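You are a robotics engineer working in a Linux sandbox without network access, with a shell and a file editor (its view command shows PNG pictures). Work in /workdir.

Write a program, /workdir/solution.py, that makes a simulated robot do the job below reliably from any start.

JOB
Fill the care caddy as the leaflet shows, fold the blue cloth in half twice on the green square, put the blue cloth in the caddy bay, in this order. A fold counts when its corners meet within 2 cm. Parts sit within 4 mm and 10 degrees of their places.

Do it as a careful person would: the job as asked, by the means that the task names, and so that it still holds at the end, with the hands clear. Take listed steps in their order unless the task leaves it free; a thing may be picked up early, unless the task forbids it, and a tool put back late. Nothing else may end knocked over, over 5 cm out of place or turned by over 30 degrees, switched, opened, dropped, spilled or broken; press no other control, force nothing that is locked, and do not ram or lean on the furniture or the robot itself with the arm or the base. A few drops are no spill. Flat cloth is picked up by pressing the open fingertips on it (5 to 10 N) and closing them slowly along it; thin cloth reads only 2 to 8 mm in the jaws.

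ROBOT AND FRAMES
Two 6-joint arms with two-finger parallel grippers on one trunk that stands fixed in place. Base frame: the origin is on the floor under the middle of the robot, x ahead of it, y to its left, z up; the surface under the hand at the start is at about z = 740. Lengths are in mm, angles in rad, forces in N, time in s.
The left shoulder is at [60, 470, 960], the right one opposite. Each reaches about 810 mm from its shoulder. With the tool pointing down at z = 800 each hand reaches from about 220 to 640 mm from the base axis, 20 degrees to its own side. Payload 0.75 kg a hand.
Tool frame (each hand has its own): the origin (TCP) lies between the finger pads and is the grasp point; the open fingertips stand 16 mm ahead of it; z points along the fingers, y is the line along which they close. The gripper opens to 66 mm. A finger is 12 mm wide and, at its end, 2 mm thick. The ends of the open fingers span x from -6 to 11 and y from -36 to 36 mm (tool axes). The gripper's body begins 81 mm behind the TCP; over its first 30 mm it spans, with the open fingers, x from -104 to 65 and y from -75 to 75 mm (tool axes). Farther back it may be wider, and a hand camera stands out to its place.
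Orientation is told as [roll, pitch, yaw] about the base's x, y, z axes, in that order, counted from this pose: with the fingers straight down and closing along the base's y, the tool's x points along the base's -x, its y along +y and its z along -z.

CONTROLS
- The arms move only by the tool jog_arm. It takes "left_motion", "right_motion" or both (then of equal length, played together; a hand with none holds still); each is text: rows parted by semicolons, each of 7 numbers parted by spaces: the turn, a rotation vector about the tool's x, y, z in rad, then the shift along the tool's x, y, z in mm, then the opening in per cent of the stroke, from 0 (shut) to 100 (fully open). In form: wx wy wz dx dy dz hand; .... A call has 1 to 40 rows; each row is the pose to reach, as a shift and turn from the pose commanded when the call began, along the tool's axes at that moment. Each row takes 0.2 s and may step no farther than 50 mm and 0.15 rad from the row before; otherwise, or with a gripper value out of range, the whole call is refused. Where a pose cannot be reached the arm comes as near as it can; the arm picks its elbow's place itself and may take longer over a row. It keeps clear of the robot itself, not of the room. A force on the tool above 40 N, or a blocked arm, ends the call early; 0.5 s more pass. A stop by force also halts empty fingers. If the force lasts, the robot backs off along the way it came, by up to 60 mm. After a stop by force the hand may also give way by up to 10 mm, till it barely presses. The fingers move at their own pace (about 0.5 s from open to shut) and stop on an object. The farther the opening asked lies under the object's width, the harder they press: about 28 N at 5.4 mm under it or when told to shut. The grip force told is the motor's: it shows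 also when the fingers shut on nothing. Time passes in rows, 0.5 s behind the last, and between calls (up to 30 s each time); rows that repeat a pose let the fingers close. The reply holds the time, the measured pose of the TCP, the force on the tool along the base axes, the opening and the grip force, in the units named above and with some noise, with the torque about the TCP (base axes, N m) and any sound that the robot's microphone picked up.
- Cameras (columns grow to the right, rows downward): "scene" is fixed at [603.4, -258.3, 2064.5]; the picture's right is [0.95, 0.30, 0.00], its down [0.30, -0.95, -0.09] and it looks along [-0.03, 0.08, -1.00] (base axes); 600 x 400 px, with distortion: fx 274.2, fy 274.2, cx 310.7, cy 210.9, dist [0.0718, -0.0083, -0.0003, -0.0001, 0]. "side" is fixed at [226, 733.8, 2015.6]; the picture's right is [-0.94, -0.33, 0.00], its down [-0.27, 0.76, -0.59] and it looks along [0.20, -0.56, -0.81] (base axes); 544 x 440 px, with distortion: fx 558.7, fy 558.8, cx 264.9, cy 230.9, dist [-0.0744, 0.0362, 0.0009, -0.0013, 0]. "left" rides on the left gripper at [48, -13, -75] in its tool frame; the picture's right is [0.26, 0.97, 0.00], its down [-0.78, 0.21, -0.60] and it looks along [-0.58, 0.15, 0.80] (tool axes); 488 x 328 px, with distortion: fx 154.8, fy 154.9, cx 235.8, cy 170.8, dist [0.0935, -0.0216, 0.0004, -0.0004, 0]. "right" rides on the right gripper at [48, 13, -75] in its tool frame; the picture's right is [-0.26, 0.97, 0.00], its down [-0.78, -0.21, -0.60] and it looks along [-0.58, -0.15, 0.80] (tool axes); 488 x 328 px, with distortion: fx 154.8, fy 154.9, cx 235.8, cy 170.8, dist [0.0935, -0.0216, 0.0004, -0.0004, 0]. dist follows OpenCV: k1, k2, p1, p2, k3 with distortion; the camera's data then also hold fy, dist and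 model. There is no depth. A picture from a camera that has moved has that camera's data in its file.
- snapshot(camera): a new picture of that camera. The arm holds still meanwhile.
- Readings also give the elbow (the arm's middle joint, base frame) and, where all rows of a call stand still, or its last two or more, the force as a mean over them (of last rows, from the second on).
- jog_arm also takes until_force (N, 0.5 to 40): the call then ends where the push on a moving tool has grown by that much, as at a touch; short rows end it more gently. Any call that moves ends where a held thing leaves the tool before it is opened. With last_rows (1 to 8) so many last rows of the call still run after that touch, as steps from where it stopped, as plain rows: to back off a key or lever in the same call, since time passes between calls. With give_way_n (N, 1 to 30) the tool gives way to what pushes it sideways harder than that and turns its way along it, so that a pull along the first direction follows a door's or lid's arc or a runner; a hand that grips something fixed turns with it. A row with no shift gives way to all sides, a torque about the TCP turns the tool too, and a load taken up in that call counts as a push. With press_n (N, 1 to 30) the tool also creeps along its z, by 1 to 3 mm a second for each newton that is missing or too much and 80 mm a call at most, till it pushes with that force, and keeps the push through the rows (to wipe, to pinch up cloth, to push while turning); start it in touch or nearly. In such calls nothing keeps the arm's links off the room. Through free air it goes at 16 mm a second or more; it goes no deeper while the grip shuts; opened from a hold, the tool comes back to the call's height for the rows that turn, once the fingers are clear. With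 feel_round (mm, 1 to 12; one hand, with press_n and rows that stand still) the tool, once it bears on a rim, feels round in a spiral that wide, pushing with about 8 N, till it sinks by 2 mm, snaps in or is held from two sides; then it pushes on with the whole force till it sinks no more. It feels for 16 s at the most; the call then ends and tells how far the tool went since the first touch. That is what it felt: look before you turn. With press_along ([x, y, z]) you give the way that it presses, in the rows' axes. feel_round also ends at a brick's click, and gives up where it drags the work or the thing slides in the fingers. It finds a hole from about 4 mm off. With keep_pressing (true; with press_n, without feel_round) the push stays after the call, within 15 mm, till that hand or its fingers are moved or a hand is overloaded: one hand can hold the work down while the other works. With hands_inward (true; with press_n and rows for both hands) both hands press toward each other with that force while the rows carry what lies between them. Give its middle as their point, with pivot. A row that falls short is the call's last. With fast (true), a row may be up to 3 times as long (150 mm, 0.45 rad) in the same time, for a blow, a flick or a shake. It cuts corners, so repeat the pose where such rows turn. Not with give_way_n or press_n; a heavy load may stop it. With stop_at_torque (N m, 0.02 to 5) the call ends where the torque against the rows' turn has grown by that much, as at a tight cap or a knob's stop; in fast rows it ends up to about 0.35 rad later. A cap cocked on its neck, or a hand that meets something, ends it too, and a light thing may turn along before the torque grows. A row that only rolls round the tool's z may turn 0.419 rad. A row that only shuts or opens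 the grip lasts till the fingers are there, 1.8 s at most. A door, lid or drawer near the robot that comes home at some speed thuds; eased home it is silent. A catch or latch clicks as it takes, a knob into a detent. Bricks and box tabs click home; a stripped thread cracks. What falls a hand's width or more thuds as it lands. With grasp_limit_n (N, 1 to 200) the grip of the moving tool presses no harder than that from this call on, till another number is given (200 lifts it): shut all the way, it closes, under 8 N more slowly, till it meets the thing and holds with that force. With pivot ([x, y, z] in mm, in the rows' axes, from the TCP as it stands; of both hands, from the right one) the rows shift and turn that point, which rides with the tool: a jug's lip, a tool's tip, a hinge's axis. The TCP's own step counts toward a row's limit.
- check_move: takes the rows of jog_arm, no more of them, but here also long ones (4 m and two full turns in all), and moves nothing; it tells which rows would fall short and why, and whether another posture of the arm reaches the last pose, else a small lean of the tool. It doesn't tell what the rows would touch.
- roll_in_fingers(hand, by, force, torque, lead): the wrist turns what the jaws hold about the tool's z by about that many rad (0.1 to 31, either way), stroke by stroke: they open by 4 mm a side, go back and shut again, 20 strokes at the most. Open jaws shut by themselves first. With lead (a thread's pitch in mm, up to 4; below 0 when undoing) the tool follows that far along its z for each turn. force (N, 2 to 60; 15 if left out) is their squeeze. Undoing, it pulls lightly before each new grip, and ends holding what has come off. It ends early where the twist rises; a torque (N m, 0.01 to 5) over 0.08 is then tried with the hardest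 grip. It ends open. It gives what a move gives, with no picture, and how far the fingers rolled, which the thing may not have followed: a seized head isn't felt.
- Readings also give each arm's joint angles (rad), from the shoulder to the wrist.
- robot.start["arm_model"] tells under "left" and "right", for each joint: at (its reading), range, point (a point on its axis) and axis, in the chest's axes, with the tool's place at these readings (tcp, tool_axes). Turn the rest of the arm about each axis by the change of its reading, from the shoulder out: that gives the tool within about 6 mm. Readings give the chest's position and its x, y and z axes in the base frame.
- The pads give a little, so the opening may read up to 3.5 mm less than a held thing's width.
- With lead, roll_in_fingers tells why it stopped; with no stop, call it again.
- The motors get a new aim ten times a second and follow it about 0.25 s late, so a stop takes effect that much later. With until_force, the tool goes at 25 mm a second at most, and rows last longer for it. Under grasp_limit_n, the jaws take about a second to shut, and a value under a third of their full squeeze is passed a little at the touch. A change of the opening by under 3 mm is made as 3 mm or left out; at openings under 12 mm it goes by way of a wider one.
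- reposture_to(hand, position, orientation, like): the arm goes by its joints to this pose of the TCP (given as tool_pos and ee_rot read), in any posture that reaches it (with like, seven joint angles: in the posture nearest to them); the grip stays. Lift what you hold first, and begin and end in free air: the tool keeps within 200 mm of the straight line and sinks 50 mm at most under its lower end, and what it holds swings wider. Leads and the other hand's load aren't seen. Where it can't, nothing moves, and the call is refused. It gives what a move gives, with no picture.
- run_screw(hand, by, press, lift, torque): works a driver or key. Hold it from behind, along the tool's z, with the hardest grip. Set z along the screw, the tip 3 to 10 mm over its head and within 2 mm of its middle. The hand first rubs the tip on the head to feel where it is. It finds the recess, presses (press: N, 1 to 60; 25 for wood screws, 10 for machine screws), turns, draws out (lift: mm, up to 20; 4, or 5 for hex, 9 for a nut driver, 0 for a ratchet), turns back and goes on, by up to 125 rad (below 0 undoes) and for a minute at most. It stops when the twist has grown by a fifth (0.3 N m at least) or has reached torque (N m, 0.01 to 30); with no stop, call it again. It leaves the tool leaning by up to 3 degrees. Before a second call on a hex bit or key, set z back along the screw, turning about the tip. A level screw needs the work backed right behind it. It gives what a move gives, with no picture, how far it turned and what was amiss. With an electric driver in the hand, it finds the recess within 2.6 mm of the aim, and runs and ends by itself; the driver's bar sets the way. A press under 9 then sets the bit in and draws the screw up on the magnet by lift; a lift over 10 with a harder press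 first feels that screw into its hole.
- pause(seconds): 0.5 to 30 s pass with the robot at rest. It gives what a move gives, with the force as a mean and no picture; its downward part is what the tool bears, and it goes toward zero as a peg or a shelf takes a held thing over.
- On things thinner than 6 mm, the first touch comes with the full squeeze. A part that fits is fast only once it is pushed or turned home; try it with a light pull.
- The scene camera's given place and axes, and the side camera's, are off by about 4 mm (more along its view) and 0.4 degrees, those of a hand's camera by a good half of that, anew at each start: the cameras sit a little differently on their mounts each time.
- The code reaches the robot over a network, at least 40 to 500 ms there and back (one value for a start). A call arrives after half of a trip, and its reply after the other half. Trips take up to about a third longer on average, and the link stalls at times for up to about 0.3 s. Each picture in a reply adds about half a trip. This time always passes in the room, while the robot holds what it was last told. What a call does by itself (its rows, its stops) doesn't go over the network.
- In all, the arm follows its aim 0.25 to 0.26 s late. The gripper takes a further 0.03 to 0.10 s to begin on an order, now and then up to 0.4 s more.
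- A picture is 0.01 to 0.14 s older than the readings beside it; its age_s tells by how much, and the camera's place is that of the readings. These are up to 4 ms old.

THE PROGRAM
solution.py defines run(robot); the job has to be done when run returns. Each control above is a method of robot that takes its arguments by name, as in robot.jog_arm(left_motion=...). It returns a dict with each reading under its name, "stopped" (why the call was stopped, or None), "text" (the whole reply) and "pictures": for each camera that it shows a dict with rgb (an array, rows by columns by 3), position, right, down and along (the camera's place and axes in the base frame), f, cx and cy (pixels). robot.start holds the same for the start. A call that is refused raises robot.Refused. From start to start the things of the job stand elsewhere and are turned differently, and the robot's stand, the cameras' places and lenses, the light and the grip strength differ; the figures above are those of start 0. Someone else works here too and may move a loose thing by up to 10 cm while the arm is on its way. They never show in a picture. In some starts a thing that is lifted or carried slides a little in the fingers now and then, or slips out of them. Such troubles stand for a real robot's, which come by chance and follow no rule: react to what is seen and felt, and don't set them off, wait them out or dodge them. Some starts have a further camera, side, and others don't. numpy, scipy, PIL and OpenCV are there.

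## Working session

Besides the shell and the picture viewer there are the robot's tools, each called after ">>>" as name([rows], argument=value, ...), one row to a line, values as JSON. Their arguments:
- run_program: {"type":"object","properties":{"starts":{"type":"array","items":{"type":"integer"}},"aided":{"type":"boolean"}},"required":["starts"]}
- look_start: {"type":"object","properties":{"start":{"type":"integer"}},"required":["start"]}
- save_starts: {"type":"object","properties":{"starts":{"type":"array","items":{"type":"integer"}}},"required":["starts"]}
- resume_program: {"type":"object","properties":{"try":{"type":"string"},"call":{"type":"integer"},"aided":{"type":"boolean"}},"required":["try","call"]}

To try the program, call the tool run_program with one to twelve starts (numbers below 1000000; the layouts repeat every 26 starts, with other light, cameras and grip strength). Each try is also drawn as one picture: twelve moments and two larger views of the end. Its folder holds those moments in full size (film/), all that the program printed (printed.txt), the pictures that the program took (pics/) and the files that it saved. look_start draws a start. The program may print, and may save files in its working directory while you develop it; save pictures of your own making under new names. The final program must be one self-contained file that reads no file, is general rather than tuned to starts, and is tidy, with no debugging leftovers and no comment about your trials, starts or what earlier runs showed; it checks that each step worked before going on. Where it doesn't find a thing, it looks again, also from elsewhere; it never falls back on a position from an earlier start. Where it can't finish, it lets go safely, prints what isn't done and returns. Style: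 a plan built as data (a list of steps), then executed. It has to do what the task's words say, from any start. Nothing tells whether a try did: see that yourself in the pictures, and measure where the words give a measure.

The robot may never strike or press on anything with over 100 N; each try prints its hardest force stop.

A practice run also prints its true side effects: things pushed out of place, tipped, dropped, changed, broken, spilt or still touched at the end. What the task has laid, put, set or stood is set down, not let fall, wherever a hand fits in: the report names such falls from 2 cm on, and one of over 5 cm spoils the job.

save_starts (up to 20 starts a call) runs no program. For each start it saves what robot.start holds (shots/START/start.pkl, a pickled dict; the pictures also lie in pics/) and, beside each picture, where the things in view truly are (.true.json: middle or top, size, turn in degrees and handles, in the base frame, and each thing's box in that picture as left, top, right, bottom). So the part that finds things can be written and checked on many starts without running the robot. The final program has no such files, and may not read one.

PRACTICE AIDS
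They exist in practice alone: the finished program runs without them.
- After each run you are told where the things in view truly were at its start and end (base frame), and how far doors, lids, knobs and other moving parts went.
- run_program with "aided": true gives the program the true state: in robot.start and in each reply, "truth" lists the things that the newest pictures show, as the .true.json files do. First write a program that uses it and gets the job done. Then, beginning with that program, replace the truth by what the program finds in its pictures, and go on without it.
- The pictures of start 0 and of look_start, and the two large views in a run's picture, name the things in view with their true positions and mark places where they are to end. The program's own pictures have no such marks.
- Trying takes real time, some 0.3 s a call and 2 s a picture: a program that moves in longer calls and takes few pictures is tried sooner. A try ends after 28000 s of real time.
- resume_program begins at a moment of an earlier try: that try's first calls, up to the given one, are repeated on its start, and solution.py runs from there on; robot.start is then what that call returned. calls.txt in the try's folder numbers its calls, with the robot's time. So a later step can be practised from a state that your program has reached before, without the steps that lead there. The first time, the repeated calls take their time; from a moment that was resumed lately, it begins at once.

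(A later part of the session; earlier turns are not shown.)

```bash
cd /workdir; cat src/25_gripper.py src/30_picture.py src/55_bench.py
```

```text
# ---------------------------------------------------------------- the gripper's shape and what it must keep off

FINGERTIP = 16.0
FINGER_SECTIONS = np.array([      # in the tool frame: z, least x, greatest x, inner face, outer face
    (FINGERTIP, -4, 9, 0, 3), (-28, -17, 21, 2, 19), (-40, -23, 29, 3, 25), (-56, -25, 29, 4, 26),
    (-60, -19, 22, 4, 25), (-81, -19, 22, 4, 23)], float)


def finger_corners(width, side):
    """The four corners of each cross-section of one finger."""
    return np.array([[(x, side * (width / 2 + y), z) for x in (low, high) for y in (inner, outer)]
                     for z, low, high, inner, outer in FINGER_SECTIONS])


def finger_mask(picture):
    """Where the fingers hide the room from their hand's camera."""
    mask = np.zeros(picture.size, np.uint8)
    for side in (-1, 1):
        sections = picture.pixels(apply(picture.tool, finger_corners(picture.width, side)))
        for pair in zip(sections, sections[1:]):
            cv2.fillConvexPoly(mask, cv2.convexHull(np.vstack(pair).round().astype(np.int32)), 255)
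    return cv2.dilate(mask, np.ones((5, 5), np.uint8))


def box_points(*ranges, spacing=16):
    axes = [np.linspace(low, high, int((high - low) / spacing) + 2) for low, high in ranges]
    points = np.stack(np.meshgrid(*axes), -1).reshape(-1, 3)
    return points[np.any((points == points.min(0)) | (points == points.max(0)), 1)]


HAND_POINTS = np.vstack([box_points((-25, 27), (-75, 75), (-102, -81)),                 # rail
                         box_points((-40, 25), (-30, 30), (-200, -102), spacing=30),    # motor and wrist
                         box_points((40, 65), (-24, 24), (-95, -70)),                   # camera
                         box_points((-108, -55), (-22, 22), (-140, -95), spacing=22)])  # bracket


def finger_points(width):
    """Points on the outer faces and the edges of both fingers."""
    points = []
    for side in (-1, 1):
        corners = finger_corners(width, side)
        corners = np.concatenate([corners, corners[:, 1::2].mean(1, keepdims=True)], 1)
        for first, second in zip(corners, corners[1:]):
            points += list(np.linspace(first, second, int((first[0, 2] - second[0, 2]) / 8) + 1, endpoint=False))
    return np.vstack(points)


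@dataclass
class Block:
    """A box to keep off, or with round set an upright cylinder in its frame."""
    frame: np.ndarray
    half: tuple
    round: bool = False

    def distance(self, points):
        local = np.abs(apply(inverse(self.frame), points))
        if self.round:
            local = np.stack([np.hypot(local[..., 0], local[..., 1]), local[..., 2]], -1)
        beyond = local - self.half
        return np.linalg.norm(np.maximum(beyond, 0), axis=-1) + np.minimum(beyond.max(-1), 0)


def clearance(points, blocks):
    return min(float(block.distance(points).min()) for block in blocks)


ROBOT_BLOCKS = [Block(pose([0, 0, 600]), (195, 700, 250)),
                *(Block(pose([60, y, 900]), (125, 130), round=True) for y in (470, -470))]


# ---------------------------------------------------------------- pictures

def camera_pose(data):
    u, _, vt = np.linalg.svd(np.array([data["right"], data["down"], data["along"]], float).T)
    return pose(data["position"], u @ vt)


def white_of(rgb):
    """How a camera renders the light grey of the table, judged from the pale things in one picture."""
    pixels = rgb.reshape(-1, 3)[::5].astype(np.float32)
    bright, dim = pixels.max(1), pixels.min(1)
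    pale = (bright - dim < 0.25 * bright) & (bright < 253)
    if pale.sum() < 200:
        return np.full(3, max(np.percentile(bright, 90), 60), np.float32)
    cast = np.median(pixels[pale & (dim >= np.percentile(dim[pale], 75))], 0)
    return np.float32(cast / cast.mean() * max(np.percentile(dim, 94), 120))


class Picture:
    """A picture with its camera, scaled to make the table white; one from a hand follows its arm's calibration."""

    def __init__(self, data, arm=None):
        self.focal = np.array([data["f"], data.get("fy", data["f"])], float)
        self.centre = np.array([data["cx"], data["cy"]], float) - 0.5
        self.dist = np.array(data.get("dist", np.zeros(5)), float)
        self.camera = camera_pose(data)
        self.arm = arm
        self.raw = data["rgb"]
        self.size = self.raw.shape[:2]
        if arm:
            self.reading, self.joints, self.width = self.camera @ inverse(arm.told_mount), arm.joints, arm.width
            self.update()
        else:
            self.hidden, self.rgb = np.zeros(self.size, np.uint8), self.raw / white_of(self.raw)

    def update(self):
        self.tool = self.arm.corrected(self.reading, self.joints)
        self.camera = self.tool @ self.arm.true_mount()
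        self.hidden, self.rgb = finger_mask(self), self.raw / self.arm.white

    @property
    def eye(self):
        return self.camera[:3, 3]

    def pixels(self, points, camera=None):
        local = apply(inverse(self.camera if camera is None else camera), points)
        depth = np.maximum(local[..., 2], 0.05 * np.hypot(local[..., 0], local[..., 1]) + 1e-6)
        x, y = local[..., 0] / depth, local[..., 1] / depth
        k1, k2, p1, p2, k3 = self.dist
        r2 = np.minimum(x * x + y * y, 3.6)
        gain = 1 + r2 * (k1 + r2 * (k2 + r2 * k3))
        bent = np.stack([x * gain + 2 * p1 * x * y + p2 * (r2 + 2 * x * x),
                         y * gain + p1 * (r2 + 2 * y * y) + 2 * p2 * x * y], -1)
        return bent * self.focal + self.centre

    def rays(self, pixels):
        flat = (np.asarray(pixels, float).reshape(-1, 2) - self.centre) / self.focal
        flat = cv2.undistortPointsIter(flat[:, None], np.eye(3), self.dist, None, None, (3, 30, 1e-9))[:, 0]
        return unit(np.c_[flat, np.ones(len(flat))] @ self.camera[:3, :3].T)

    def on_plane(self, pixels, z):
        rays = self.rays(pixels)
        return self.eye + rays * (z - self.eye[2]) / np.minimum(rays[:, 2:], -1e-3)

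    def sample(self, layer, pixels, outside=0.0):
        flat = pixels.reshape(-1, 2).astype(np.float32)
        count = len(flat)
        flat = np.resize(flat, (count // 1024 + 1, 1024, 2))
        values = cv2.remap(layer, flat, None, cv2.INTER_LINEAR, borderValue=(outside,) * 4)
        return values.reshape(-1, *layer.shape[2:])[:count].reshape(pixels.shape[:-1] + layer.shape[2:])

    def shows(self, pixels):
        return self.sample(self.hidden, pixels, 255) == 0

    def find_edges(self, edges, reach):
        """Look across each expected edge for the place where its colour signal falls off."""
        at = self.pixels(edges.points)
        along = self.pixels(edges.points + 0.1 * edges.tangents) - at
        across = unit(np.c_[-along[:, 1], along[:, 0]])
        across *= np.sign(np.sum(across * (self.pixels(edges.points + 0.1 * edges.normals) - at), 1))[:, None]
        steps = np.arange(-reach - 1.5, reach + 1.51, 0.25)
        probes = at[:, None] + across[:, None] * steps[:, None]
        signal = np.einsum("nsc,nc->ns", self.sample(self.rgb, probes), edges.colours[:, :3])
        signal = np.maximum(signal + edges.colours[:, 3:], -0.03)
        fall = ndimage.gaussian_filter1d(signal[:, :-8] - signal[:, 8:], 1.5, axis=1)
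        steps, rows = steps[4:-4], np.arange(len(at))
        peaks = np.zeros(fall.shape, bool)
        peaks[:, 1:-1] = (fall[:, 1:-1] >= fall[:, :-2]) & (fall[:, 1:-1] > fall[:, 2:])
        best = np.argmax(fall * peaks * np.exp(-0.5 * (steps / reach) ** 2), 1).clip(1, len(steps) - 2)
        before, peak, after = (fall[rows, best + k] for k in (-1, 0, 1))
        offset = steps[best] + 0.25 * np.clip(0.5 * (before - after) / np.minimum(before - 2 * peak + after, -1e-6), -1, 1)
        visible = self.shows(probes[:, ::3]).all(1)
        return EdgeHits(at + across * offset[:, None], across, visible, visible & peaks[rows, best] & (peak > 0.035))


@dataclass
class Edges:
    """Points on expected edges; each one's colour signal is higher behind its normal than ahead of it."""
    points: np.ndarray
    tangents: np.ndarray
    normals: np.ndarray
    colours: np.ndarray

    @staticmethod
    def of(points, tangents, normals, colour):
        shape = np.shape(points)
        return Edges(*(np.broadcast_to(np.asarray(a, float), shape) for a in (points, tangents, normals)),
                     np.tile(SIGNALS[colour], (shape[0], 1)))

    @staticmethod
    def join(parts):
        return Edges(*(np.vstack(arrays) for arrays in zip(*(vars(part).values() for part in parts))))

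    def moved(self, frame):
        axes = frame[:3, :3].T
        return Edges(apply(frame, self.points), self.tangents @ axes, self.normals @ axes, self.colours)

    def only(self, chosen):
        return Edges(*(array[chosen] for array in vars(self).values()))


@dataclass
class EdgeHits:
    pixels: np.ndarray
    across: np.ndarray
    visible: np.ndarray
    found: np.ndarray

    def misses(self, pixels):
        return np.sum((pixels - self.pixels) * self.across, 1)[self.found]


SIGNALS = {                       # weights of red, green, blue and one that make a colour stand out from the table
    "red": (1.0, -0.6, -0.4, 0), "yellow": (0.5, 0.5, -1.0, 0), "purple": (0.6, -1.1, 0.5, 0),
    "orange": (1.0, 0.0, -1.0, 0), "green": (-1.0, 1.3, -0.3, 0), "blue": (-0.6, -0.4, 1.0, 0),
    "dark": (-0.33, -0.34, -0.33, 1), "light": (0.33, 0.34, 0.33, 0),
}


def signal_of(rgb, colour):
    return rgb @ np.float32(SIGNALS[colour][:3]) + SIGNALS[colour][3]


def rim(centre, radius, colour, count=24):
    around = circle(count)
    return Edges.of(np.asarray(centre) + radius * around, np.cross(UP, around), around, colour)


def rectangle(half_x, half_y, colour, spacing):
    sides = []
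    for normal, depth, half in (((1, 0, 0), half_x, half_y), ((-1, 0, 0), half_x, half_y),
                                ((0, 1, 0), half_y, half_x), ((0, -1, 0), half_y, half_x)):
        tangent = np.cross(UP, normal)
        places = np.arange(-half + spacing / 2, half, spacing)[:, None]
        sides.append(Edges.of(depth * np.array(normal) + places * tangent, tangent, normal, colour))
    return Edges.join(sides)


def descend(misses, values, tolerance, rounds=2):
    """Robust least squares for values that are expected within about one of zero."""
    for _ in range(rounds):
        miss = misses(values)
        if not len(miss):
            break
        slopes = np.array([misses(values + 1e-3 * step) - miss for step in np.eye(len(values))]).T / 1e-3
        weights = 1 / (1 + (miss / (tolerance + np.median(np.abs(miss)))) ** 2) / max(tolerance, 1) ** 2
        normal = slopes.T @ (weights[:, None] * slopes) + np.eye(len(values))
        values = values - np.linalg.solve(normal, slopes.T @ (weights * miss) + values)
    return values


def fit(edges_of, guess, pictures, spread, reaches, axes=np.eye(3)):
    """The pose near the guess at which a thing's edges lie on those in the pictures, and the share that then do.

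    edges_of(eye) gives them in its own frame; spread tells how far it may be off along and about the axes (mm, degrees).
    """
    def frame_at(values):
        shift, twist = np.reshape(values * spread, (2, 3)) @ axes.T
        return pose(guess[:3, 3] + shift, turn(np.radians(twist)) @ guess[:3, :3])

    def misses(values):
        frame = frame_at(values)
        return np.concatenate([hits.misses(picture.pixels(apply(frame, points))) for picture, points, hits in terms])

    values = np.zeros(6)
    for reach in reaches:
        terms, frame = [], frame_at(values)
        for picture in pictures:
            edges = edges_of(apply(inverse(frame), picture.eye))
            terms.append((picture, edges.points, picture.find_edges(edges.moved(frame), reach)))
        values = descend(misses, values, reach / 4)
    visible = sum(hits.visible.sum() for _, _, hits in terms)
    return frame_at(values), np.sum(np.abs(misses(values)) < 0.8) / max(visible, 12)


# ---------------------------------------------------------------- what is known about the bench

SEATS = {"lid": ("tub", 40.0), "cap": ("bottle", 70.0)}      # what they go on, and the height of their foot on it
LEAST_SCORE = {"cap": 0.68, "tub": 0.33, "bottle": 0.36}     # the agreement from which a part counts as found


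class Bench:
    """The arms and the things on the table, as last seen."""

    def __init__(self, robot):
        self.robot = robot
        self.left, self.right = self.arms = Arm(robot, "left"), Arm(robot, "right")
        self.parts = make_parts()
        self.caddy = self.square = self.leaflet = self.busy = None

    def calibrate(self):
        calibration = calibrate(self.robot, self.left, self.right)
        self.caddy, self.square = calibration.caddy, calibration.square
        self.leaflet = leaflet_block(self.caddy)

    def use(self, arm):
        """Give the table to this arm."""
        if self.busy not in (None, arm):
            park(self.busy)
        self.busy = arm

    def goal(self, part):
        """The pose in which the leaflet shows the part."""
        if part.name in SEATS:
            seat, height = SEATS[part.name]
            return pose(apply(self.parts[seat].pose, height * UP))
        return self.caddy @ pose([*HOLES[part.name][:2], FLOOR - DECK])

    def sight_caddy(self, picture):
        """The caddy's pose as this picture shows it; what is in the caddy is kept in step with it."""
        seen, share = fit(caddy_edges, self.caddy, [picture], (3, 3, 2, 0.3, 0.3, 0.7), (5, 3.5, 2.5, 1.5))
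        print("   caddy %.2f" % share, (seen - self.caddy)[:3, 3], np.degrees(turn_vector(seen @ inverse(self.caddy))))
        if share < 0.25:
            return self.caddy
        change = flat_pose(*seen[:2, 3], np.radians(bearing(seen[:3, 0])), DECK) @ inverse(self.caddy)
        self.caddy = change @ self.caddy
        for part in self.parts.values():
            part.pose = change @ part.pose if part.home else part.pose
        return seen

    def loose(self):
        return [part for part in self.parts.values() if not part.home]

    def fixtures(self):
        return ROBOT_BLOCKS + [self.leaflet, Block(self.caddy @ pose(-10 * UP), (*CADDY_HALF, 10))]

    def blocks(self, *without):
        return self.fixtures() + [block for part in self.parts.values()
                                  if part.pose is not None and part not in without for block in part.blocks()]

    def grid(self):
        """Where loose parts are looked for."""
        x, y = self.caddy[:2, 3]
        return table_grid((x - 252, x + 130), (y - 560, y + 190), 3, TABLE)

    def view(self, arm, target, **options):
        """A picture of the target, if this arm can get one."""
        tool = best_view(arm, target, self.fixtures(), **options)
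        if tool is None:
            return []
        self.use(arm)
        rise(arm)
        arm.opening = STROKE
        arm.swing(tool)
        return [arm.look()]

    def find(self, part, pictures):
        """The part's pose on the table, if these pictures show it where nothing else is."""
        others = [block for other in self.parts.values() if other is not part and other.home for block in other.blocks()]
        for score, frame in search(part, pictures, self.grid()):
            if score > LEAST_SCORE.get(part.name, 0.5) and clearance(part.middle(frame), self.fixtures() + others) > 0:
                return frame
        return None

    def survey(self, wanted):
        """Find the loose parts anew; look on from elsewhere while the wanted one does not show."""
        rounds = (((-150, -340), (-150, -220), (-150, -100), (-150, 10), (-150, 110)),
                  ((-60, -430), (-70, -280), (-80, -140), (-190, -40), (-190, 70)))
        pictures = []
        for part in self.loose():
            part.pose = None
        for spots, height, lean in zip(rounds, (TRAVEL + 85, TRAVEL + 20), (0.3, 0.1)):
            for x, y in spots:
                spot = apply(self.caddy, [x, y, TABLE - DECK])
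                pictures += self.view(self.right if spot[1] < -30 else self.left, spot,
                                      height=height, sight=(lean, 0, -1), gazes=(8,))
            for part in self.loose():
                part.pose = self.find(part, pictures)
            if wanted.pose is not None:
                break
        for part in self.loose():
            if part.pose is not None and not part.upright:
                self.orient(part, pictures)

    def orient(self, part, pictures):
        """Make sure which end of a lying part is which, from views along its axis if need be."""
        for arm, end in itertools.product(sorted(self.arms, key=lambda arm: arm.sign * part.pose[1, 3]), (-1, 1)):
            if abs(right_way_round(part, part.pose, pictures)) > 0.6:
                break
            sight = end * part.pose[:3, 2] * (1.1 if part.name == "cap" else 0.3) - UP
            pictures = pictures + self.view(arm, part.middle(), height=TRAVEL - 20, sight=sight, gazes=(5, 20, 35))
            part.pose, _ = fit(part.edges, part.pose, pictures[-1:], resting_spread(part.pose, 3), (4, 2.5, 1.5))
        if right_way_round(part, part.pose, pictures) < 0:
            part.pose = end_for_end(part, part.pose)
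```

```bash
cd /workdir; cat sim/cloth.py sim/g.py sim/o4.py; cat dev/view.py dev/filllib.py exp/fill1.py
```

```text
import numpy as np,cv2
from sim.jit import Jit
N=17; V=N*N; CELL=280/(N-1); T=2*(N-1)**2
SRC='''
def broad():
    ncand=0
    for j in range(T):
        c=(X[TA[j]]+X[TB[j]]+X[TC[j]])*0.33333
        for i in range(V):
            if sq(X[i]-c)<520.:
                if OK[j*V+i]>0 and ncand<29000:
                    CV[ncand]=i; CT[ncand]=j; ncand+=1
            else: SIDE[j*V+i]=0
def narrow():
    ncon=0
    for k in range(ncand):
        i=CV[k]; j=CT[k]; a=X[TA[j]]; e1=X[TB[j]]-a; e2=X[TC[j]]-a; p=X[i]-a
        m=cross(e1,e2); r=1./(sq(m)+1e-6); u=dot(cross(p,e2),m)*r; v=dot(cross(e1,p),m)*r; kk=j*V+i
        lo=min(min(u,v),1.-u-v); m=m*sqrt(r); h=dot(p,m)
        if lo>-0.12 and abs(h)<5. and ncon<5000:
            if SIDE[kk]==0:
                SIDE[kk]=1
                if h<0.: SIDE[kk]=2
            if SIDE[kk]==2:
                m=-m; h=-h
            if h<thick+1.2:
                w=max(1.-u-v,0.); u=max(u,0.); v=max(v,0.); r=1./(u+v+w); u*=r; v*=r; w*=r
                KV[ncon]=i; KA[ncon]=TA[j]; KB[ncon]=TB[j]; KC[ncon]=TC[j]; KN[ncon]=m; KU[ncon]=u; KW[ncon]=w; KQ[ncon]=v
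                KM[ncon]=1./(1.+u*u+v*v+w*w); ncon+=1
        else: SIDE[kk]=0
def step():
    for i in range(V):
        p=X[i]; v=(p-P[i])*fade+grav; P[i]=p; X[i]=p+v
    for k in range(nbend):
        i=BA[k]; j=BB[k]; kk=BC[k]; d=X[i]+X[kk]-X[j]*2.; h=sq(d)*BL[k]; d=d*(BK[k]*(1.+h*h*hard))+(d-P[i]-P[kk]+P[j]*2.)*bdamp
        e1=X[i]-X[kk]; e1=e1*(BK[k]*spread*h/sqrt(sq(e1)+1.))
        X[i]+=e1-d; X[kk]-=d+e1; X[j]+=d+d
    for k in range(nedge):
        i=EA[k]; j=EB[k]; d=X[j]-X[i]; r=1./sqrt(sq(d)+1e-6); h=1.-EL[k]*r; d=d*max(h*EK[k],h*ED[k]); X[i]+=d; X[j]-=d
    for k in range(ncon):
        i=KV[k]; ia=KA[k]; ib=KB[k]; ic=KC[k]; w=KW[k]; u=KU[k]; v=KQ[k]; m=KN[k]
        d=X[i]-X[ia]*w-X[ib]*u-X[ic]*v; h=thick-dot(d,m)
        if h>0.:
            h=min(h,0.02); d=d-(P[i]-P[ia]*w-P[ib]*u-P[ic]*v); d=d-m*dot(d,m)
            d=(m*h-d*min(1.,mucc*h/sqrt(sq(d)+1e-14)))*KM[k]
            X[i]+=d; X[ia]-=d*w; X[ib]-=d*u; X[ic]-=d*v
    for k in range(npin):
        ia=PA[k]; ib=PB[k]; ic=PC[k]; w=PW[k]; u=PU[k]; v=PQ[k]; PT[k]+=PD[k]
        d=(PT[k]-X[ia]*w-X[ib]*u-X[ic]*v)*PK[k]; d=d*min(1.,cap/sqrt(sq(d)+1e-12)); X[ia]+=d*w; X[ib]+=d*u; X[ic]+=d*v
    for i in range(V):
        p=X[i]; h=1.-zof(p)
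        if h>0.:
            d=(p-P[i])*plane; X[i]=p+up*h-d*min(1.,mu*h/sqrt(sq(d)+1e-14))
def run():
    broad()
    for irun in range(nouter):
        narrow()
        for jrun in range(ninner): step()
'''
A={'X':('v',V),'P':('v',V),'OK':('i',T*V),'SIDE':('i',T*V),'KN':('v',5001),'PT':('v',200),'PD':('v',200)}
for names,kind,n in(('TA TB TC','i',T),('CV CT','i',30000),('KV KA KB KC','i',5001),('KU KW KQ KM','f',5001),('BA BB BC EA EB','i',1500),('BK BL EL EK ED','f',1500),('PA PB PC','i',200),('PW PU PQ PK','f',200)):
    A.update({k:(kind,n) for k in names.split()})
IDX=np.arange(V).reshape(N,N); UV=np.stack(np.meshgrid(*[np.linspace(-140,140,N)]*2,indexing='ij'),-1).reshape(-1,2)
TRI=np.array([t for i in range(N-1) for j in range(N-1) for a,b,c,d in[(IDX[i,j],IDX[i+1,j],IDX[i+1,j+1],IDX[i,j+1])] for t in(((a,b,c),(a,c,d)) if (i+j)%2==0 else ((a,b,d),(b,c,d)))])
CORNERS=[IDX[0,0],IDX[-1,0],IDX[-1,-1],IDX[0,-1]]
DEFAULT=dict(spread=.9,hard=1.2,stretch=100,squash=.0035,push=.2,mode=0,ell=16,twist=.5,shear=.15,mu=.39,mucc=1.12,air=3.5,bdamp=.0023)
class Cloth:
    def __init__(s,dt=.0005,**kw):
        s.j=j=Jit(SRC,A,dict(V=V,T=T)); s.a=a=j.a; s.dt=dt; s.frame=.025
        a['TA'][:],a['TB'][:],a['TC'][:]=TRI.T
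        ij=np.stack(np.divmod(np.arange(V),N),1); a['OK'][:]=(np.abs(ij[TRI][:,:,None]-ij[None,None]).sum(3).min(1)>1).ravel()
        s.config(**kw); s.reset()
    def config(s,**kw):
        s.p=p={**DEFAULT,**kw}; a=s.a; dt=s.dt; E=[];B=[]
        k=9810*p['ell']**3/CELL**4*dt*dt; sh=p['shear']*(dt/.0005)**2; st=p['stretch']*(dt/.0005)**2
        for di,dj in((1,1),(1,-1),(1,0),(0,1)):
            diag=di and dj
            for par in(0,1):
                for i in range(N):
                    for j in range(N):
                        if (i if di else j)%2==par and 0<=i+di<N and 0<=j+dj<N and (not diag or [1,(i+j)%2==0,dj>0,dj<0][p['mode']]): E.append((IDX[i,j],IDX[i+di,j+dj],CELL*np.hypot(di,dj),g:=.5*(sh/(1+sh) if diag else st/(1+st)),min(g,.5*(p['squash'] if diag else p['push'])*(dt/.0005)**2)))
            for par in(0,1,2):
                for i in range(N):
                    for j in range(N):
                        if (i if di else j)%3==par and min(i-di,j-dj,j+dj)>=0 and max(i+di,j+dj,j-dj)<N:
                            B.append((IDX[i-di,j-dj],IDX[i,j],IDX[i+di,j+dj],k*p['twist']/4 if diag else k*(1-p['twist']/2),.25/CELL**2/(di*di+dj*dj)))
        for names,L in(('EA EB EL EK ED',E),('BA BB BC BK BL',B)):
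            for n,col in zip(names.split(),zip(*L)): a[n][:len(L)]=col
        s.j.set(spread=p['spread']*CELL,hard=p['hard'],nedge=len(E),nbend=len(B),fade=1-p['air']*dt,grav=[0,0,-9810*dt*dt],bdamp=p['bdamp']*dt/.0005,thick=2.,mu=p['mu'],mucc=p['mucc'],up=[0,0,1],plane=[1,1,0],ninner=10,nouter=round(s.frame/dt/10),cap=.5)
    def reset(s,x=None):
        s.a['X'][:]=0; s.a['X'][:,:3]=np.c_[UV,np.ones(V)] if x is None else x; s.a['P'][:]=s.a['X']; s.a['SIDE'][:]=0; s.unpin()
    def state(s): return s.a['X'].copy(),s.a['P'].copy(),s.a['SIDE'].astype(np.int8)
    def restore(s,st): s.a['X'][:],s.a['P'][:],s.a['SIDE'][:]=st; s.unpin()
    @property
    def x(s): return s.a['X'][:,:3].astype(float)
    def unpin(s): s.j.set(npin=0); s.n=0
    def pin(s,tris,bary,k=.5):
        n=s.n=len(tris); a=s.a; s.j.set(npin=n); tris=np.array(tris); bary=np.array(bary)
        a['PA'][:n],a['PB'][:n],a['PC'][:n]=tris.T; a['PW'][:n],a['PU'][:n],a['PQ'][:n]=bary.T; a['PK'][:n]=k/(bary**2).sum(1)
        at=(s.x[tris]*bary[...,None]).sum(1); a['PT'][:n,:3]=at; return at
    def advance(s,targets=None):
        if s.n: s.a['PD'][:s.n,:3]=(targets-s.a['PT'][:s.n,:3])*(s.dt/s.frame)
        s.j('run')
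    def wait(s,t):
        for _ in range(round(t/s.frame)): s.advance(s.a['PT'][:s.n,:3].copy())
    def under(s,p,reach=0.):
        """every layer under the point: (triangle, weights)"""
        P=s.x[TRI]; e1,e2,q=P[:,1,:2]-P[:,0,:2],P[:,2,:2]-P[:,0,:2],p[:2]-P[:,0,:2]; cr=lambda a,b:a[:,0]*b[:,1]-a[:,1]*b[:,0]
        det=cr(e1,e2)+1e-9; u,v=cr(q,e2)/det,cr(e1,q)/det; b=np.c_[1-u-v,u,v]
        return [(TRI[k],b[k]) for k in np.nonzero(b.min(1)>=0)[0]]
    def pinch(s,tip,W,t=.6):
        """tip: pose of the point between the fingertips (tool axes); both fingers stick to all layers under them"""
        hits=[];loc=[]
        for side in(-1,1):
            for x in(-5,0,5):
                h=s.under(tip[:3,3]+tip[:3,0]*x+tip[:3,1]*side*W/2); h.sort(key=lambda h:h[1]@s.x[h[0],2])
                for layer,hit in enumerate(h): hits.append(hit); loc.append((x,side,layer,len(h)))
        if not hits: return False
        loc=np.array(loc,float); at=s.pin(*zip(*hits),k=.1); layers=loc[:,3].max()
        end=tip[:3,3]+loc[:,:1]*tip[:3,0]*[1,1,0]+(loc[:,1]*(2+2*loc[:,2]))[:,None]*tip[:3,1]; end[:,2]=1.5+2*loc[:,2]
        rel=(s.x-tip[:3,3])@tip[:3,:3]; mid=(abs(rel[:,1])<W/2-6)&(abs(rel[:,0])<40); n=round(t/s.frame)
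        for k in range(n):
            if k<n/4: s.a['X'][mid,2]+=.06
            s.advance(at+(end-at)*(k+1)/n)
        rel=(s.x-tip[:3,3])@tip[:3,:3]; up=-rel[:,2]
        inside=np.nonzero((abs(rel[:,1])<9+2*layers)&(abs(rel[:,0])<9+.3*up)&(up>7))[0]
        hits+=[((i,i,i),(1.,0,0)) for i in inside]; at=s.pin(*zip(*hits),k=.1)
        s.local=(at-tip[:3,3])@tip[:3,:3]; s.local[len(loc):,1]=s.local[len(loc):,1].clip(-2*layers,2*layers); s.tip=tip
        s.move(lambda u:tip,.1); return True
    def press(s,tip,W):
        hits=[h for side in(-1,1) for x in(-5,5) for h in s.under(tip[:3,3]+tip[:3,0]*x+tip[:3,1]*side*W/2)]
        if not hits: return False
        at=s.pin(*zip(*hits),k=.1); at[:,2]=np.minimum(at[:,2],1+2*(len(hits)-1)//4); s.local=(at-tip[:3,3])@tip[:3,:3]; s.move(lambda u:tip,.2); return True
    def move(s,way,t,each=None):
        n=max(round(t/s.frame),1)
        for k in range(n):
            s.tip=way((k+1)/n); s.advance(s.local@s.tip[:3,:3].T+s.tip[:3,3] if s.n else None)
            if each: each(k/n)
    def through(s,poses,t=.2):
        """linear steps of the held points through these poses, t seconds each"""
        s.frame,f=.05,s.frame; s.j.set(nouter=round(s.frame/s.dt/10)); n=max(round(t/s.frame),1)
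        for P in poses:
            a=s.a['PT'][:s.n,:3].astype(float); b=s.local@P[:3,:3].T+P[:3,3]; s.tip=P
            for k in range(n): s.advance(a+(b-a)*(k+1)/n)
        s.frame=f; s.j.set(nouter=round(s.frame/s.dt/10))
    def release(s,t=.6): s.unpin(); s.wait(t)
    def corners(s): return s.x[CORNERS]
def draw(x,az=0,el=90,size=260,span=400,centre=(0,0,0),tip=None):
    """x up and y left when seen from above; the first top face is blue, the under face orange"""
    a,e=np.radians([az,el]); fw=np.array([np.cos(a)*np.cos(e),np.sin(a)*np.cos(e),-np.sin(e)]); rt=np.array([np.sin(a),-np.cos(a),0]); dn=np.cross(fw,rt)
    px=lambda p:((np.stack([(p-centre)@rt,(p-centre)@dn],-1)/span+.5)*size*16).astype(np.int32)
    im=np.full((size,size,3),(150,175,140),np.uint8); P=x[TRI]; n=np.cross(P[:,1]-P[:,0],P[:,2]-P[:,0]); n/=np.linalg.norm(n,axis=1)[:,None]+1e-9
    key=-(P.mean(1)@fw) if el<80 else P[:,:,2].mean(1)
    if el<80: key=key*.2+P[:,:,2].mean(1)
    edge=(abs(UV).max(1)>139)
    for k in np.argsort(key):
        f=n[k]@fw; sh=.45+.55*abs(n[k]@[.4,.3,.86]); col=np.array((235,160,90) if f<0 else (90,170,245))*sh
        q=px(P[k]); cv2.fillConvexPoly(im,q,col.tolist(),cv2.LINE_8,4); m=edge[TRI[k]]
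        if m.sum()==2 and abs(UV[TRI[k]][m][0]-UV[TRI[k]][m][1]).min()<1: cv2.line(im,*map(tuple,q[m].tolist()),(0,0,0),1,cv2.LINE_AA,4)
    for k,q in enumerate(px(x[CORNERS])//16): cv2.circle(im,tuple(q.tolist()),2,(0,0,255),-1); cv2.putText(im,str(k),tuple((q+3).tolist()),0,.35,(255,255,255),1)
    if tip is not None: cv2.line(im,*map(tuple,px(np.array([tip[:3,3],tip[:3,3]-60*tip[:3,2]])).tolist()),(30,30,30),2,cv2.LINE_AA,4)
    return im
"""corner grasps; the edge x=+140 is folded towards -x: A=2 -> D=3, B=1 -> C=0"""
from sim.fold import *
from lib import unit,level,bearing,UP,norm,blend
def material(uv):
    P=UV[TRI]; e1,e2,q=P[:,1]-P[:,0],P[:,2]-P[:,0],uv-P[:,0]; cr=lambda a,b:a[:,0]*b[:,1]-a[:,1]*b[:,0]
    det=cr(e1,e2); u,v=cr(q,e2)/det,cr(e1,q)/det; b=np.c_[1-u-v,u,v]; k=b.min(1).argmax(); return TRI[k],b[k]
def frame(p,yaw,lean=0):
    """x across, y along the closing line (inward at the pinch, outward at the goal), z up the fingers"""
    return pose(p,turn([0,0,np.radians(yaw-90)])@turn([-np.radians(lean),0,0]))
_h={}
def grab(ks,inner=28):
    hits=[];loc=[]
    for n,k in enumerate(ks):
        if (k,inner) not in _h:
            q=UV[CORNERS[k]]; d=-unit(q); a=np.array([-d[1],d[0]]); _h[k,inner]=[(material(q+d*(inner-z)+a*x),z) for z in(0,6,12) for x in(-5,5)]
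        for h,z in _h[k,inner]: hits.append(h); loc.append((z,n))
    at=c.pin(*zip(*hits),k=.15); loc=np.array(loc,float); tip=at[loc[:,0]==0].mean(0); inw=unit((tip-at[loc[:,0]==12].mean(0))*[1,1,0]); tip[2]=min(tip[2],3*len(ks))
    F=frame(tip,bearing(inw)); L0=(at-tip)@F[:3,:3]; L1=np.c_[np.sign(L0[:,0])*5,2.2*(loc[:,1]-loc[:,1].mean()),loc[:,0]+1]
    for u in np.linspace(0,1,13)[1:]:
        th=u*np.pi/2; c.advance((L0*(1-u)+u*np.c_[L1[:,0],L1[:,1]*np.sin(th)-L1[:,2]*np.cos(th),L1[:,2]*np.sin(th)])@F[:3,:3].T+tip)
    c.local=L1; c.tip=F; c.at=np.r_[tip,bearing(inw),0]; return tip,bearing(inw)
def to(*ws,speed=110):
    for w in ws:
        w=np.array(w,float); w[2]=max(w[2],6); t=max(norm(w[:3]-c.at[:3])/speed,norm(w[3:]-c.at[3:])/60,.1); n=int(np.ceil(t/.15))
        c.through([frame(q[:3],*q[3:]) for q in np.linspace(c.at,w,n+1)[1:]],.15); c.at=w
def near(a,b): return b+(a-b+180)%360-180
def arc(goal,out,apex,lean=20,short=28,h=16,sharp=0,n=12,each=None):
    a=c.at.copy(); e=np.r_[(goal-short*level(out))[:2],h]; out=near(out,a[3])
    for u in np.linspace(0,1,n+1)[1:]:
        th=np.pi*u; to(np.r_[a[:3]+(e-a[:3])*((1-sharp)*(1-np.cos(th))/2+sharp*u)+np.sin(th)*UP*(apex-h/2),a[3]+(out-a[3])*min(1,u/.85),lean*np.clip(2.5*u-1.5,0,1)]); each and each(u)
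def top(t=''): return label(draw(c.x,0,90,200,400),t)
def side(t='',az=60,el=30):
    T=c.tip.copy(); T[:3,2]*=-1; return label(draw(c.x,az,el,200,400,(0,0,30),T),t)
def show(): return c.corners().round().astype(int).tolist()
def bottom_frame():
    """origin: the middle of the bottom's open edge; x towards the crease"""
    k=c.corners(); y=unit((k[3]-k[0])*[1,1,0]); return (k[0]+k[3])/2*[1,1,0],np.cross(y,UP),y
def place(sgn,w):
    """w: along from the open edge, out from the middle line to the corner's side, height, yaw (as for side +), lean"""
    o,x,y=bottom_frame(); return np.r_[(o+w[0]*x+sgn*w[1]*y)[:2],w[2],near(bearing(x)+sgn*w[3],c.at[3]),w[4]]
def result():
    k=c.corners(); return norm(k[2]-k[3]),norm(k[1]-k[0]),np.linalg.norm(c.x-c.x[IDX[::-1].ravel()],axis=1).mean()
def slid():
    o,x,y=bottom_frame(); return norm(o-[-140,0,0]),bearing(x)
_cfg={}
def shake(seed,amount=1):
    """one of 48 variants of the cloth; returns a generator for the other noise"""
    k=seed%48
    if k not in _cfg:
        r=np.random.default_rng(k+1000); n=r.standard_normal(7).clip(-1.7,1.7)
        c.config(ell=15.5*np.exp(.15*n[0]),mu=.4*np.exp(.12*n[1]),mucc=1.1*np.exp(.12*n[2]),shear=.15*np.exp(.6*n[3]),twist=.5+.15*n[4],spread=.9*np.exp(.3*n[5]),squash=.0035*np.exp(.8*n[6]),mode=k%4)
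        _cfg[k]=c.p,{q:c.j.get(q) for q in('nedge','nbend')},{q:c.a[q].copy() for q in 'EA EB EL EK ED BA BB BC BK BL'.split()}
    p,cnt,arr=_cfg[k]; c.p=p; c.j.set(**{q:int(v) for q,v in cnt.items()},mu=p['mu'],mucc=p['mucc'],spread=p['spread']*CELL)
    for q,v in arr.items(): c.a[q][:]=v
    return np.random.default_rng(seed)
def grab_at(p,inw):
    """every layer under the inner finger at p is caught, with what lies outward of it stood up in the jaws"""
    hits=[];loc=[]; H=c.under(np.r_[p[:2],0]); H.sort(key=lambda h:h[1]@c.x[h[0],2]); a=np.array([-inw[1],inw[0]])
    for n,(tri,b) in enumerate(H):
        J=(UV[tri[1:]]-UV[tri[0]]).T@np.linalg.pinv((c.x[tri[1:],:2]-c.x[tri[0],:2]).T); q=b@UV[tri]
        for z in(0,10,20):
            for x in(-5,5):
                m=q+unit(J@-inw[:2])*z+unit(J@a)*x
                if abs(m).max()<=140: hits.append(material(m)); loc.append((z,n,x))
    if len(hits)<2: return False
    at=c.pin(*zip(*hits),k=.15); loc=np.array(loc,float); tip=np.r_[p[:2],2*len(H)]
    F=frame(tip,bearing(inw)); L0=(at-tip)@F[:3,:3]; L1=np.c_[-loc[:,2],2.3*(loc[:,1]-(len(H)-1)/2),loc[:,0]+1]
    for u in np.linspace(0,1,17)[1:]:
        th=u*np.pi/2; off=L1[:,1]; Lr=np.c_[L1[:,0],off*np.sin(th)-L1[:,2]*np.cos(th),L1[:,2]*np.sin(th)+off*np.cos(th)]; k=min(1,2*u)
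        c.advance((L0*(1-k)+k*Lr)@F[:3,:3].T+tip)
    c.local=L1; c.tip=F; c.at=np.r_[tip,bearing(inw),0]; return len(H)
from sim.g import *
import pickle
NAME=sys.argv[2] if len(sys.argv)>2 else 'S'
X0=np.array({'S':[140,10,100,205,0, 50,-10,115,200,0, 35,70,125,170,0, 60,125,85,140,0, 20,122,16,125,20, 0.],
 'H':[190,30,140,205,0, 100,-30,160,200,0, 20,0,140,180,0, 10,110,100,150,0, 20,122,16,125,20, 0.]}[NAME])
S=np.array([30,30,22,20,10]*4+[5,5,3,12,8,.25])
def path(z):
    p=X0+S*z; W=p[:-1].reshape(5,5).copy(); W[:4,4]=W[:4,4].clip(-20,20); W[4,4]=np.clip(W[4,4],0,28); W[4,2]=np.clip(W[4,2],12,28); return W,np.clip(100*np.exp(p[-1]),60,170)
def run(z,seed,ims=None):
    W,speed=path(z); r=shake(seed); c.reset(); grab([2],int(r.choice([22,25,28]))); W[:,:3]+=r.normal(0,2,(5,3))
    for w in [place(1,w) for w in W[:4]]: to(w,speed=speed); ims is not None and ims.append(side(az=70))
    to(place(1,W[4]),speed=speed); c.release(.4); g=result(); ims is not None and ims.append(top('%.0f %.0f %.0f'%g))
    return np.sqrt(g[0]+.7*g[1]+1.5*g[2]+.15*abs(slid()[1])+.05*slid()[0])
def f(z,it): return np.mean([run(z,it*2+k) for k in range(2)])**2+.03*z@z
def report(z,best):
    pickle.dump(z,open(f'sim/o4{NAME}.pkl','wb')); W,speed=path(z); ims=[]; print(W.round().astype(int).tolist(),round(speed)); out=[]
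    for seed in range(12): run(z,seed,ims if seed<3 else None); out.append('%.0f/%.0f/%.0f'%result())
    print(*out,flush=True); grid(ims,5,f'v/o4{NAME}.png')
if __name__=='__main__': cma(f,np.zeros(len(S)),1,int(sys.argv[1]),lam=24,show=25,report=report,seeded=True,pool=False)
from lib import *
def bgr(p,gain=200,gam=.8): return (p.rgb[...,::-1].clip(0,9)**gam*gain).clip(0,255).astype(np.uint8).copy()
def grid(ims,cols,out='/workdir/v/a.png',sc=1):
    ims=[cv2.resize(i,None,fx=sc,fy=sc,interpolation=cv2.INTER_AREA if sc<1 else cv2.INTER_CUBIC) for i in ims]
    H=max(i.shape[0] for i in ims);W=max(i.shape[1] for i in ims)
    ims=[cv2.copyMakeBorder(i,0,H-i.shape[0]+2,0,W-i.shape[1]+2,0) for i in ims]
    while len(ims)%cols: ims.append(ims[0]*0)
    cv2.imwrite(out,np.vstack([np.hstack(ims[i:i+cols]) for i in range(0,len(ims),cols)]))
def label(im,t,at=(3,12)): cv2.putText(im,str(t),at,0,.42,(0,0,0),3); cv2.putText(im,str(t),at,0,.42,(0,255,255),1); return im
def top(p,xr,yr,res=1.5,z=TABLE,gain=200):
    """view from above: x up, y to the left"""
    x,y=np.meshgrid(np.arange(xr[1],xr[0],-res),np.arange(yr[1],yr[0],-res),indexing='ij')
    uv=p.pixels(np.stack([x,y,x*0+z],-1)); im=p.sample(p.rgb,uv)*(0.3+0.7*p.shows(uv))[...,None]
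    return (im[...,::-1].clip(0,9)**.8*gain).clip(0,255).astype(np.uint8).copy()
def top_px(P,xr,yr,res=1.5): return (int(round((yr[1]-P[1])/res)),int(round((xr[1]-P[0])/res)))
def overlay(p,part,F,half=40,sc=3,edges=True):
    u,v=p.pixels(apply(F,UP*min(part.height,60)/2)).round(); im=cv2.resize(cv2.getRectSubPix(bgr(p),(2*half+1,2*half+1),(float(u),float(v))),None,fx=sc,fy=sc,interpolation=cv2.INTER_CUBIC)
    if edges:
        e=part.edges(apply(inverse(F),p.eye)).moved(F); h=p.find_edges(e,1.5); at=p.pixels(e.points); ok=h.found&(abs(np.sum((at-h.pixels)*h.across,1))<1)
        for q,o in zip((at-[u,v]+half+.5)*sc-.5,ok): cv2.circle(im,tuple(q.round().astype(int).tolist()),1,(255,0,0) if o else (0,0,255),-1)
    return im
def from_truth(cal,truth,p): return apply(cal.caddy@inverse(flat_pose(*truth['care caddy']['centre'][:2],0,DECK)),p)
from dev.view import *
import lib,pickle
NAMES={'tub':'grease tub','lid':'grease tub lid','bottle':'oil bottle','cap':'oil bottle cap','red':'red nozzle brush','yellow':'yellow nozzle brush','purple':'purple nozzle brush'}
def true_rel(robot,part):
    t=robot.truth.get(NAMES[part.name]); c=robot.truth['care caddy']
    if not t: return 'no truth'
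    h=HOLES[SEATS.get(part.name,(part.name,))[0]]
    return 'TRUE %s foot %s tilt %s'%(np.array(t['centre'][:2])-c['centre'][:2]-h[:2],t['foot_top_z'],t['tilt'])
def debug(bench,arm,part,held,goal):
    p=arm.look(); print('     ',true_rel(bench.robot,part)); F=p.tool@held if held is not None else part.pose
    im=bgr(p); e=part.edges(apply(inverse(F),p.eye)).moved(F); c=caddy_edges(apply(inverse(bench.caddy),p.eye)).moved(bench.caddy)
    for pts,col in((e.points,(0,0,255)),(c.points,(0,255,255))):
        for u,v in p.pixels(pts): cv2.circle(im,(int(round(u)),int(round(v))),0,col,-1)
    shots.append(label(im[:260,70:400].copy(),part.name)); grid(shots,5,'shots.png')
shots=[]
lib.DEBUG=debug
def bench_for(robot,ck=None):
    if ck:
        b=robot.restore(ck); b.robot=b.left.robot=b.right.robot=robot; return b
    b=Bench(robot); b.calibrate(); robot.checkpoint(b,'calibrated'); return b
def errors(b):
    out=[]
    for n,p in b.parts.items():
        t=b.robot.truth.get(NAMES[n])
        out.append(n[:3]+(' ?' if p.pose is None else ' %.1f'%norm(apply(p.pose,UP*p.height/2)-from_truth(b,b.robot.truth,t['centre'])) if t else ' ghost'))
    return ' '.join(out)
lib.REPORT=lambda b: print('  survey',errors(b))
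def final(b):
    """true offsets of all parts from their places"""
    T=b.robot.truth; c=T['care caddy']; out=[]; yaw=np.radians(c['yaw']+90) if 'yaw' in c else 0
    for n in b.parts:
        t=T.get(NAMES[n]); h=HOLES[SEATS.get(n,(n,))[0]]
        out.append('%s %.0f/%.0f/%d'%(n[:3],norm(np.array(t['centre'][:2])-c['centre'][:2]-turn([0,0,yaw])[:2,:2]@h[:2]),t['foot_top_z'][0]-FLOOR-SEATS.get(n,(0,0))[1],t['tilt']) if t else n+' ?')
    return ' '.join(out)
from dev.filllib import *
def run(robot):
    b=bench_for(robot)
    for n,p in b.parts.items():
        if n=='cap' and p.pose is None: print('SKIP cap'); continue
        fill(b,n); robot.checkpoint(b,n)
    b.view(b.left,apply(b.caddy,[0,80,0])); print(final(b))
```

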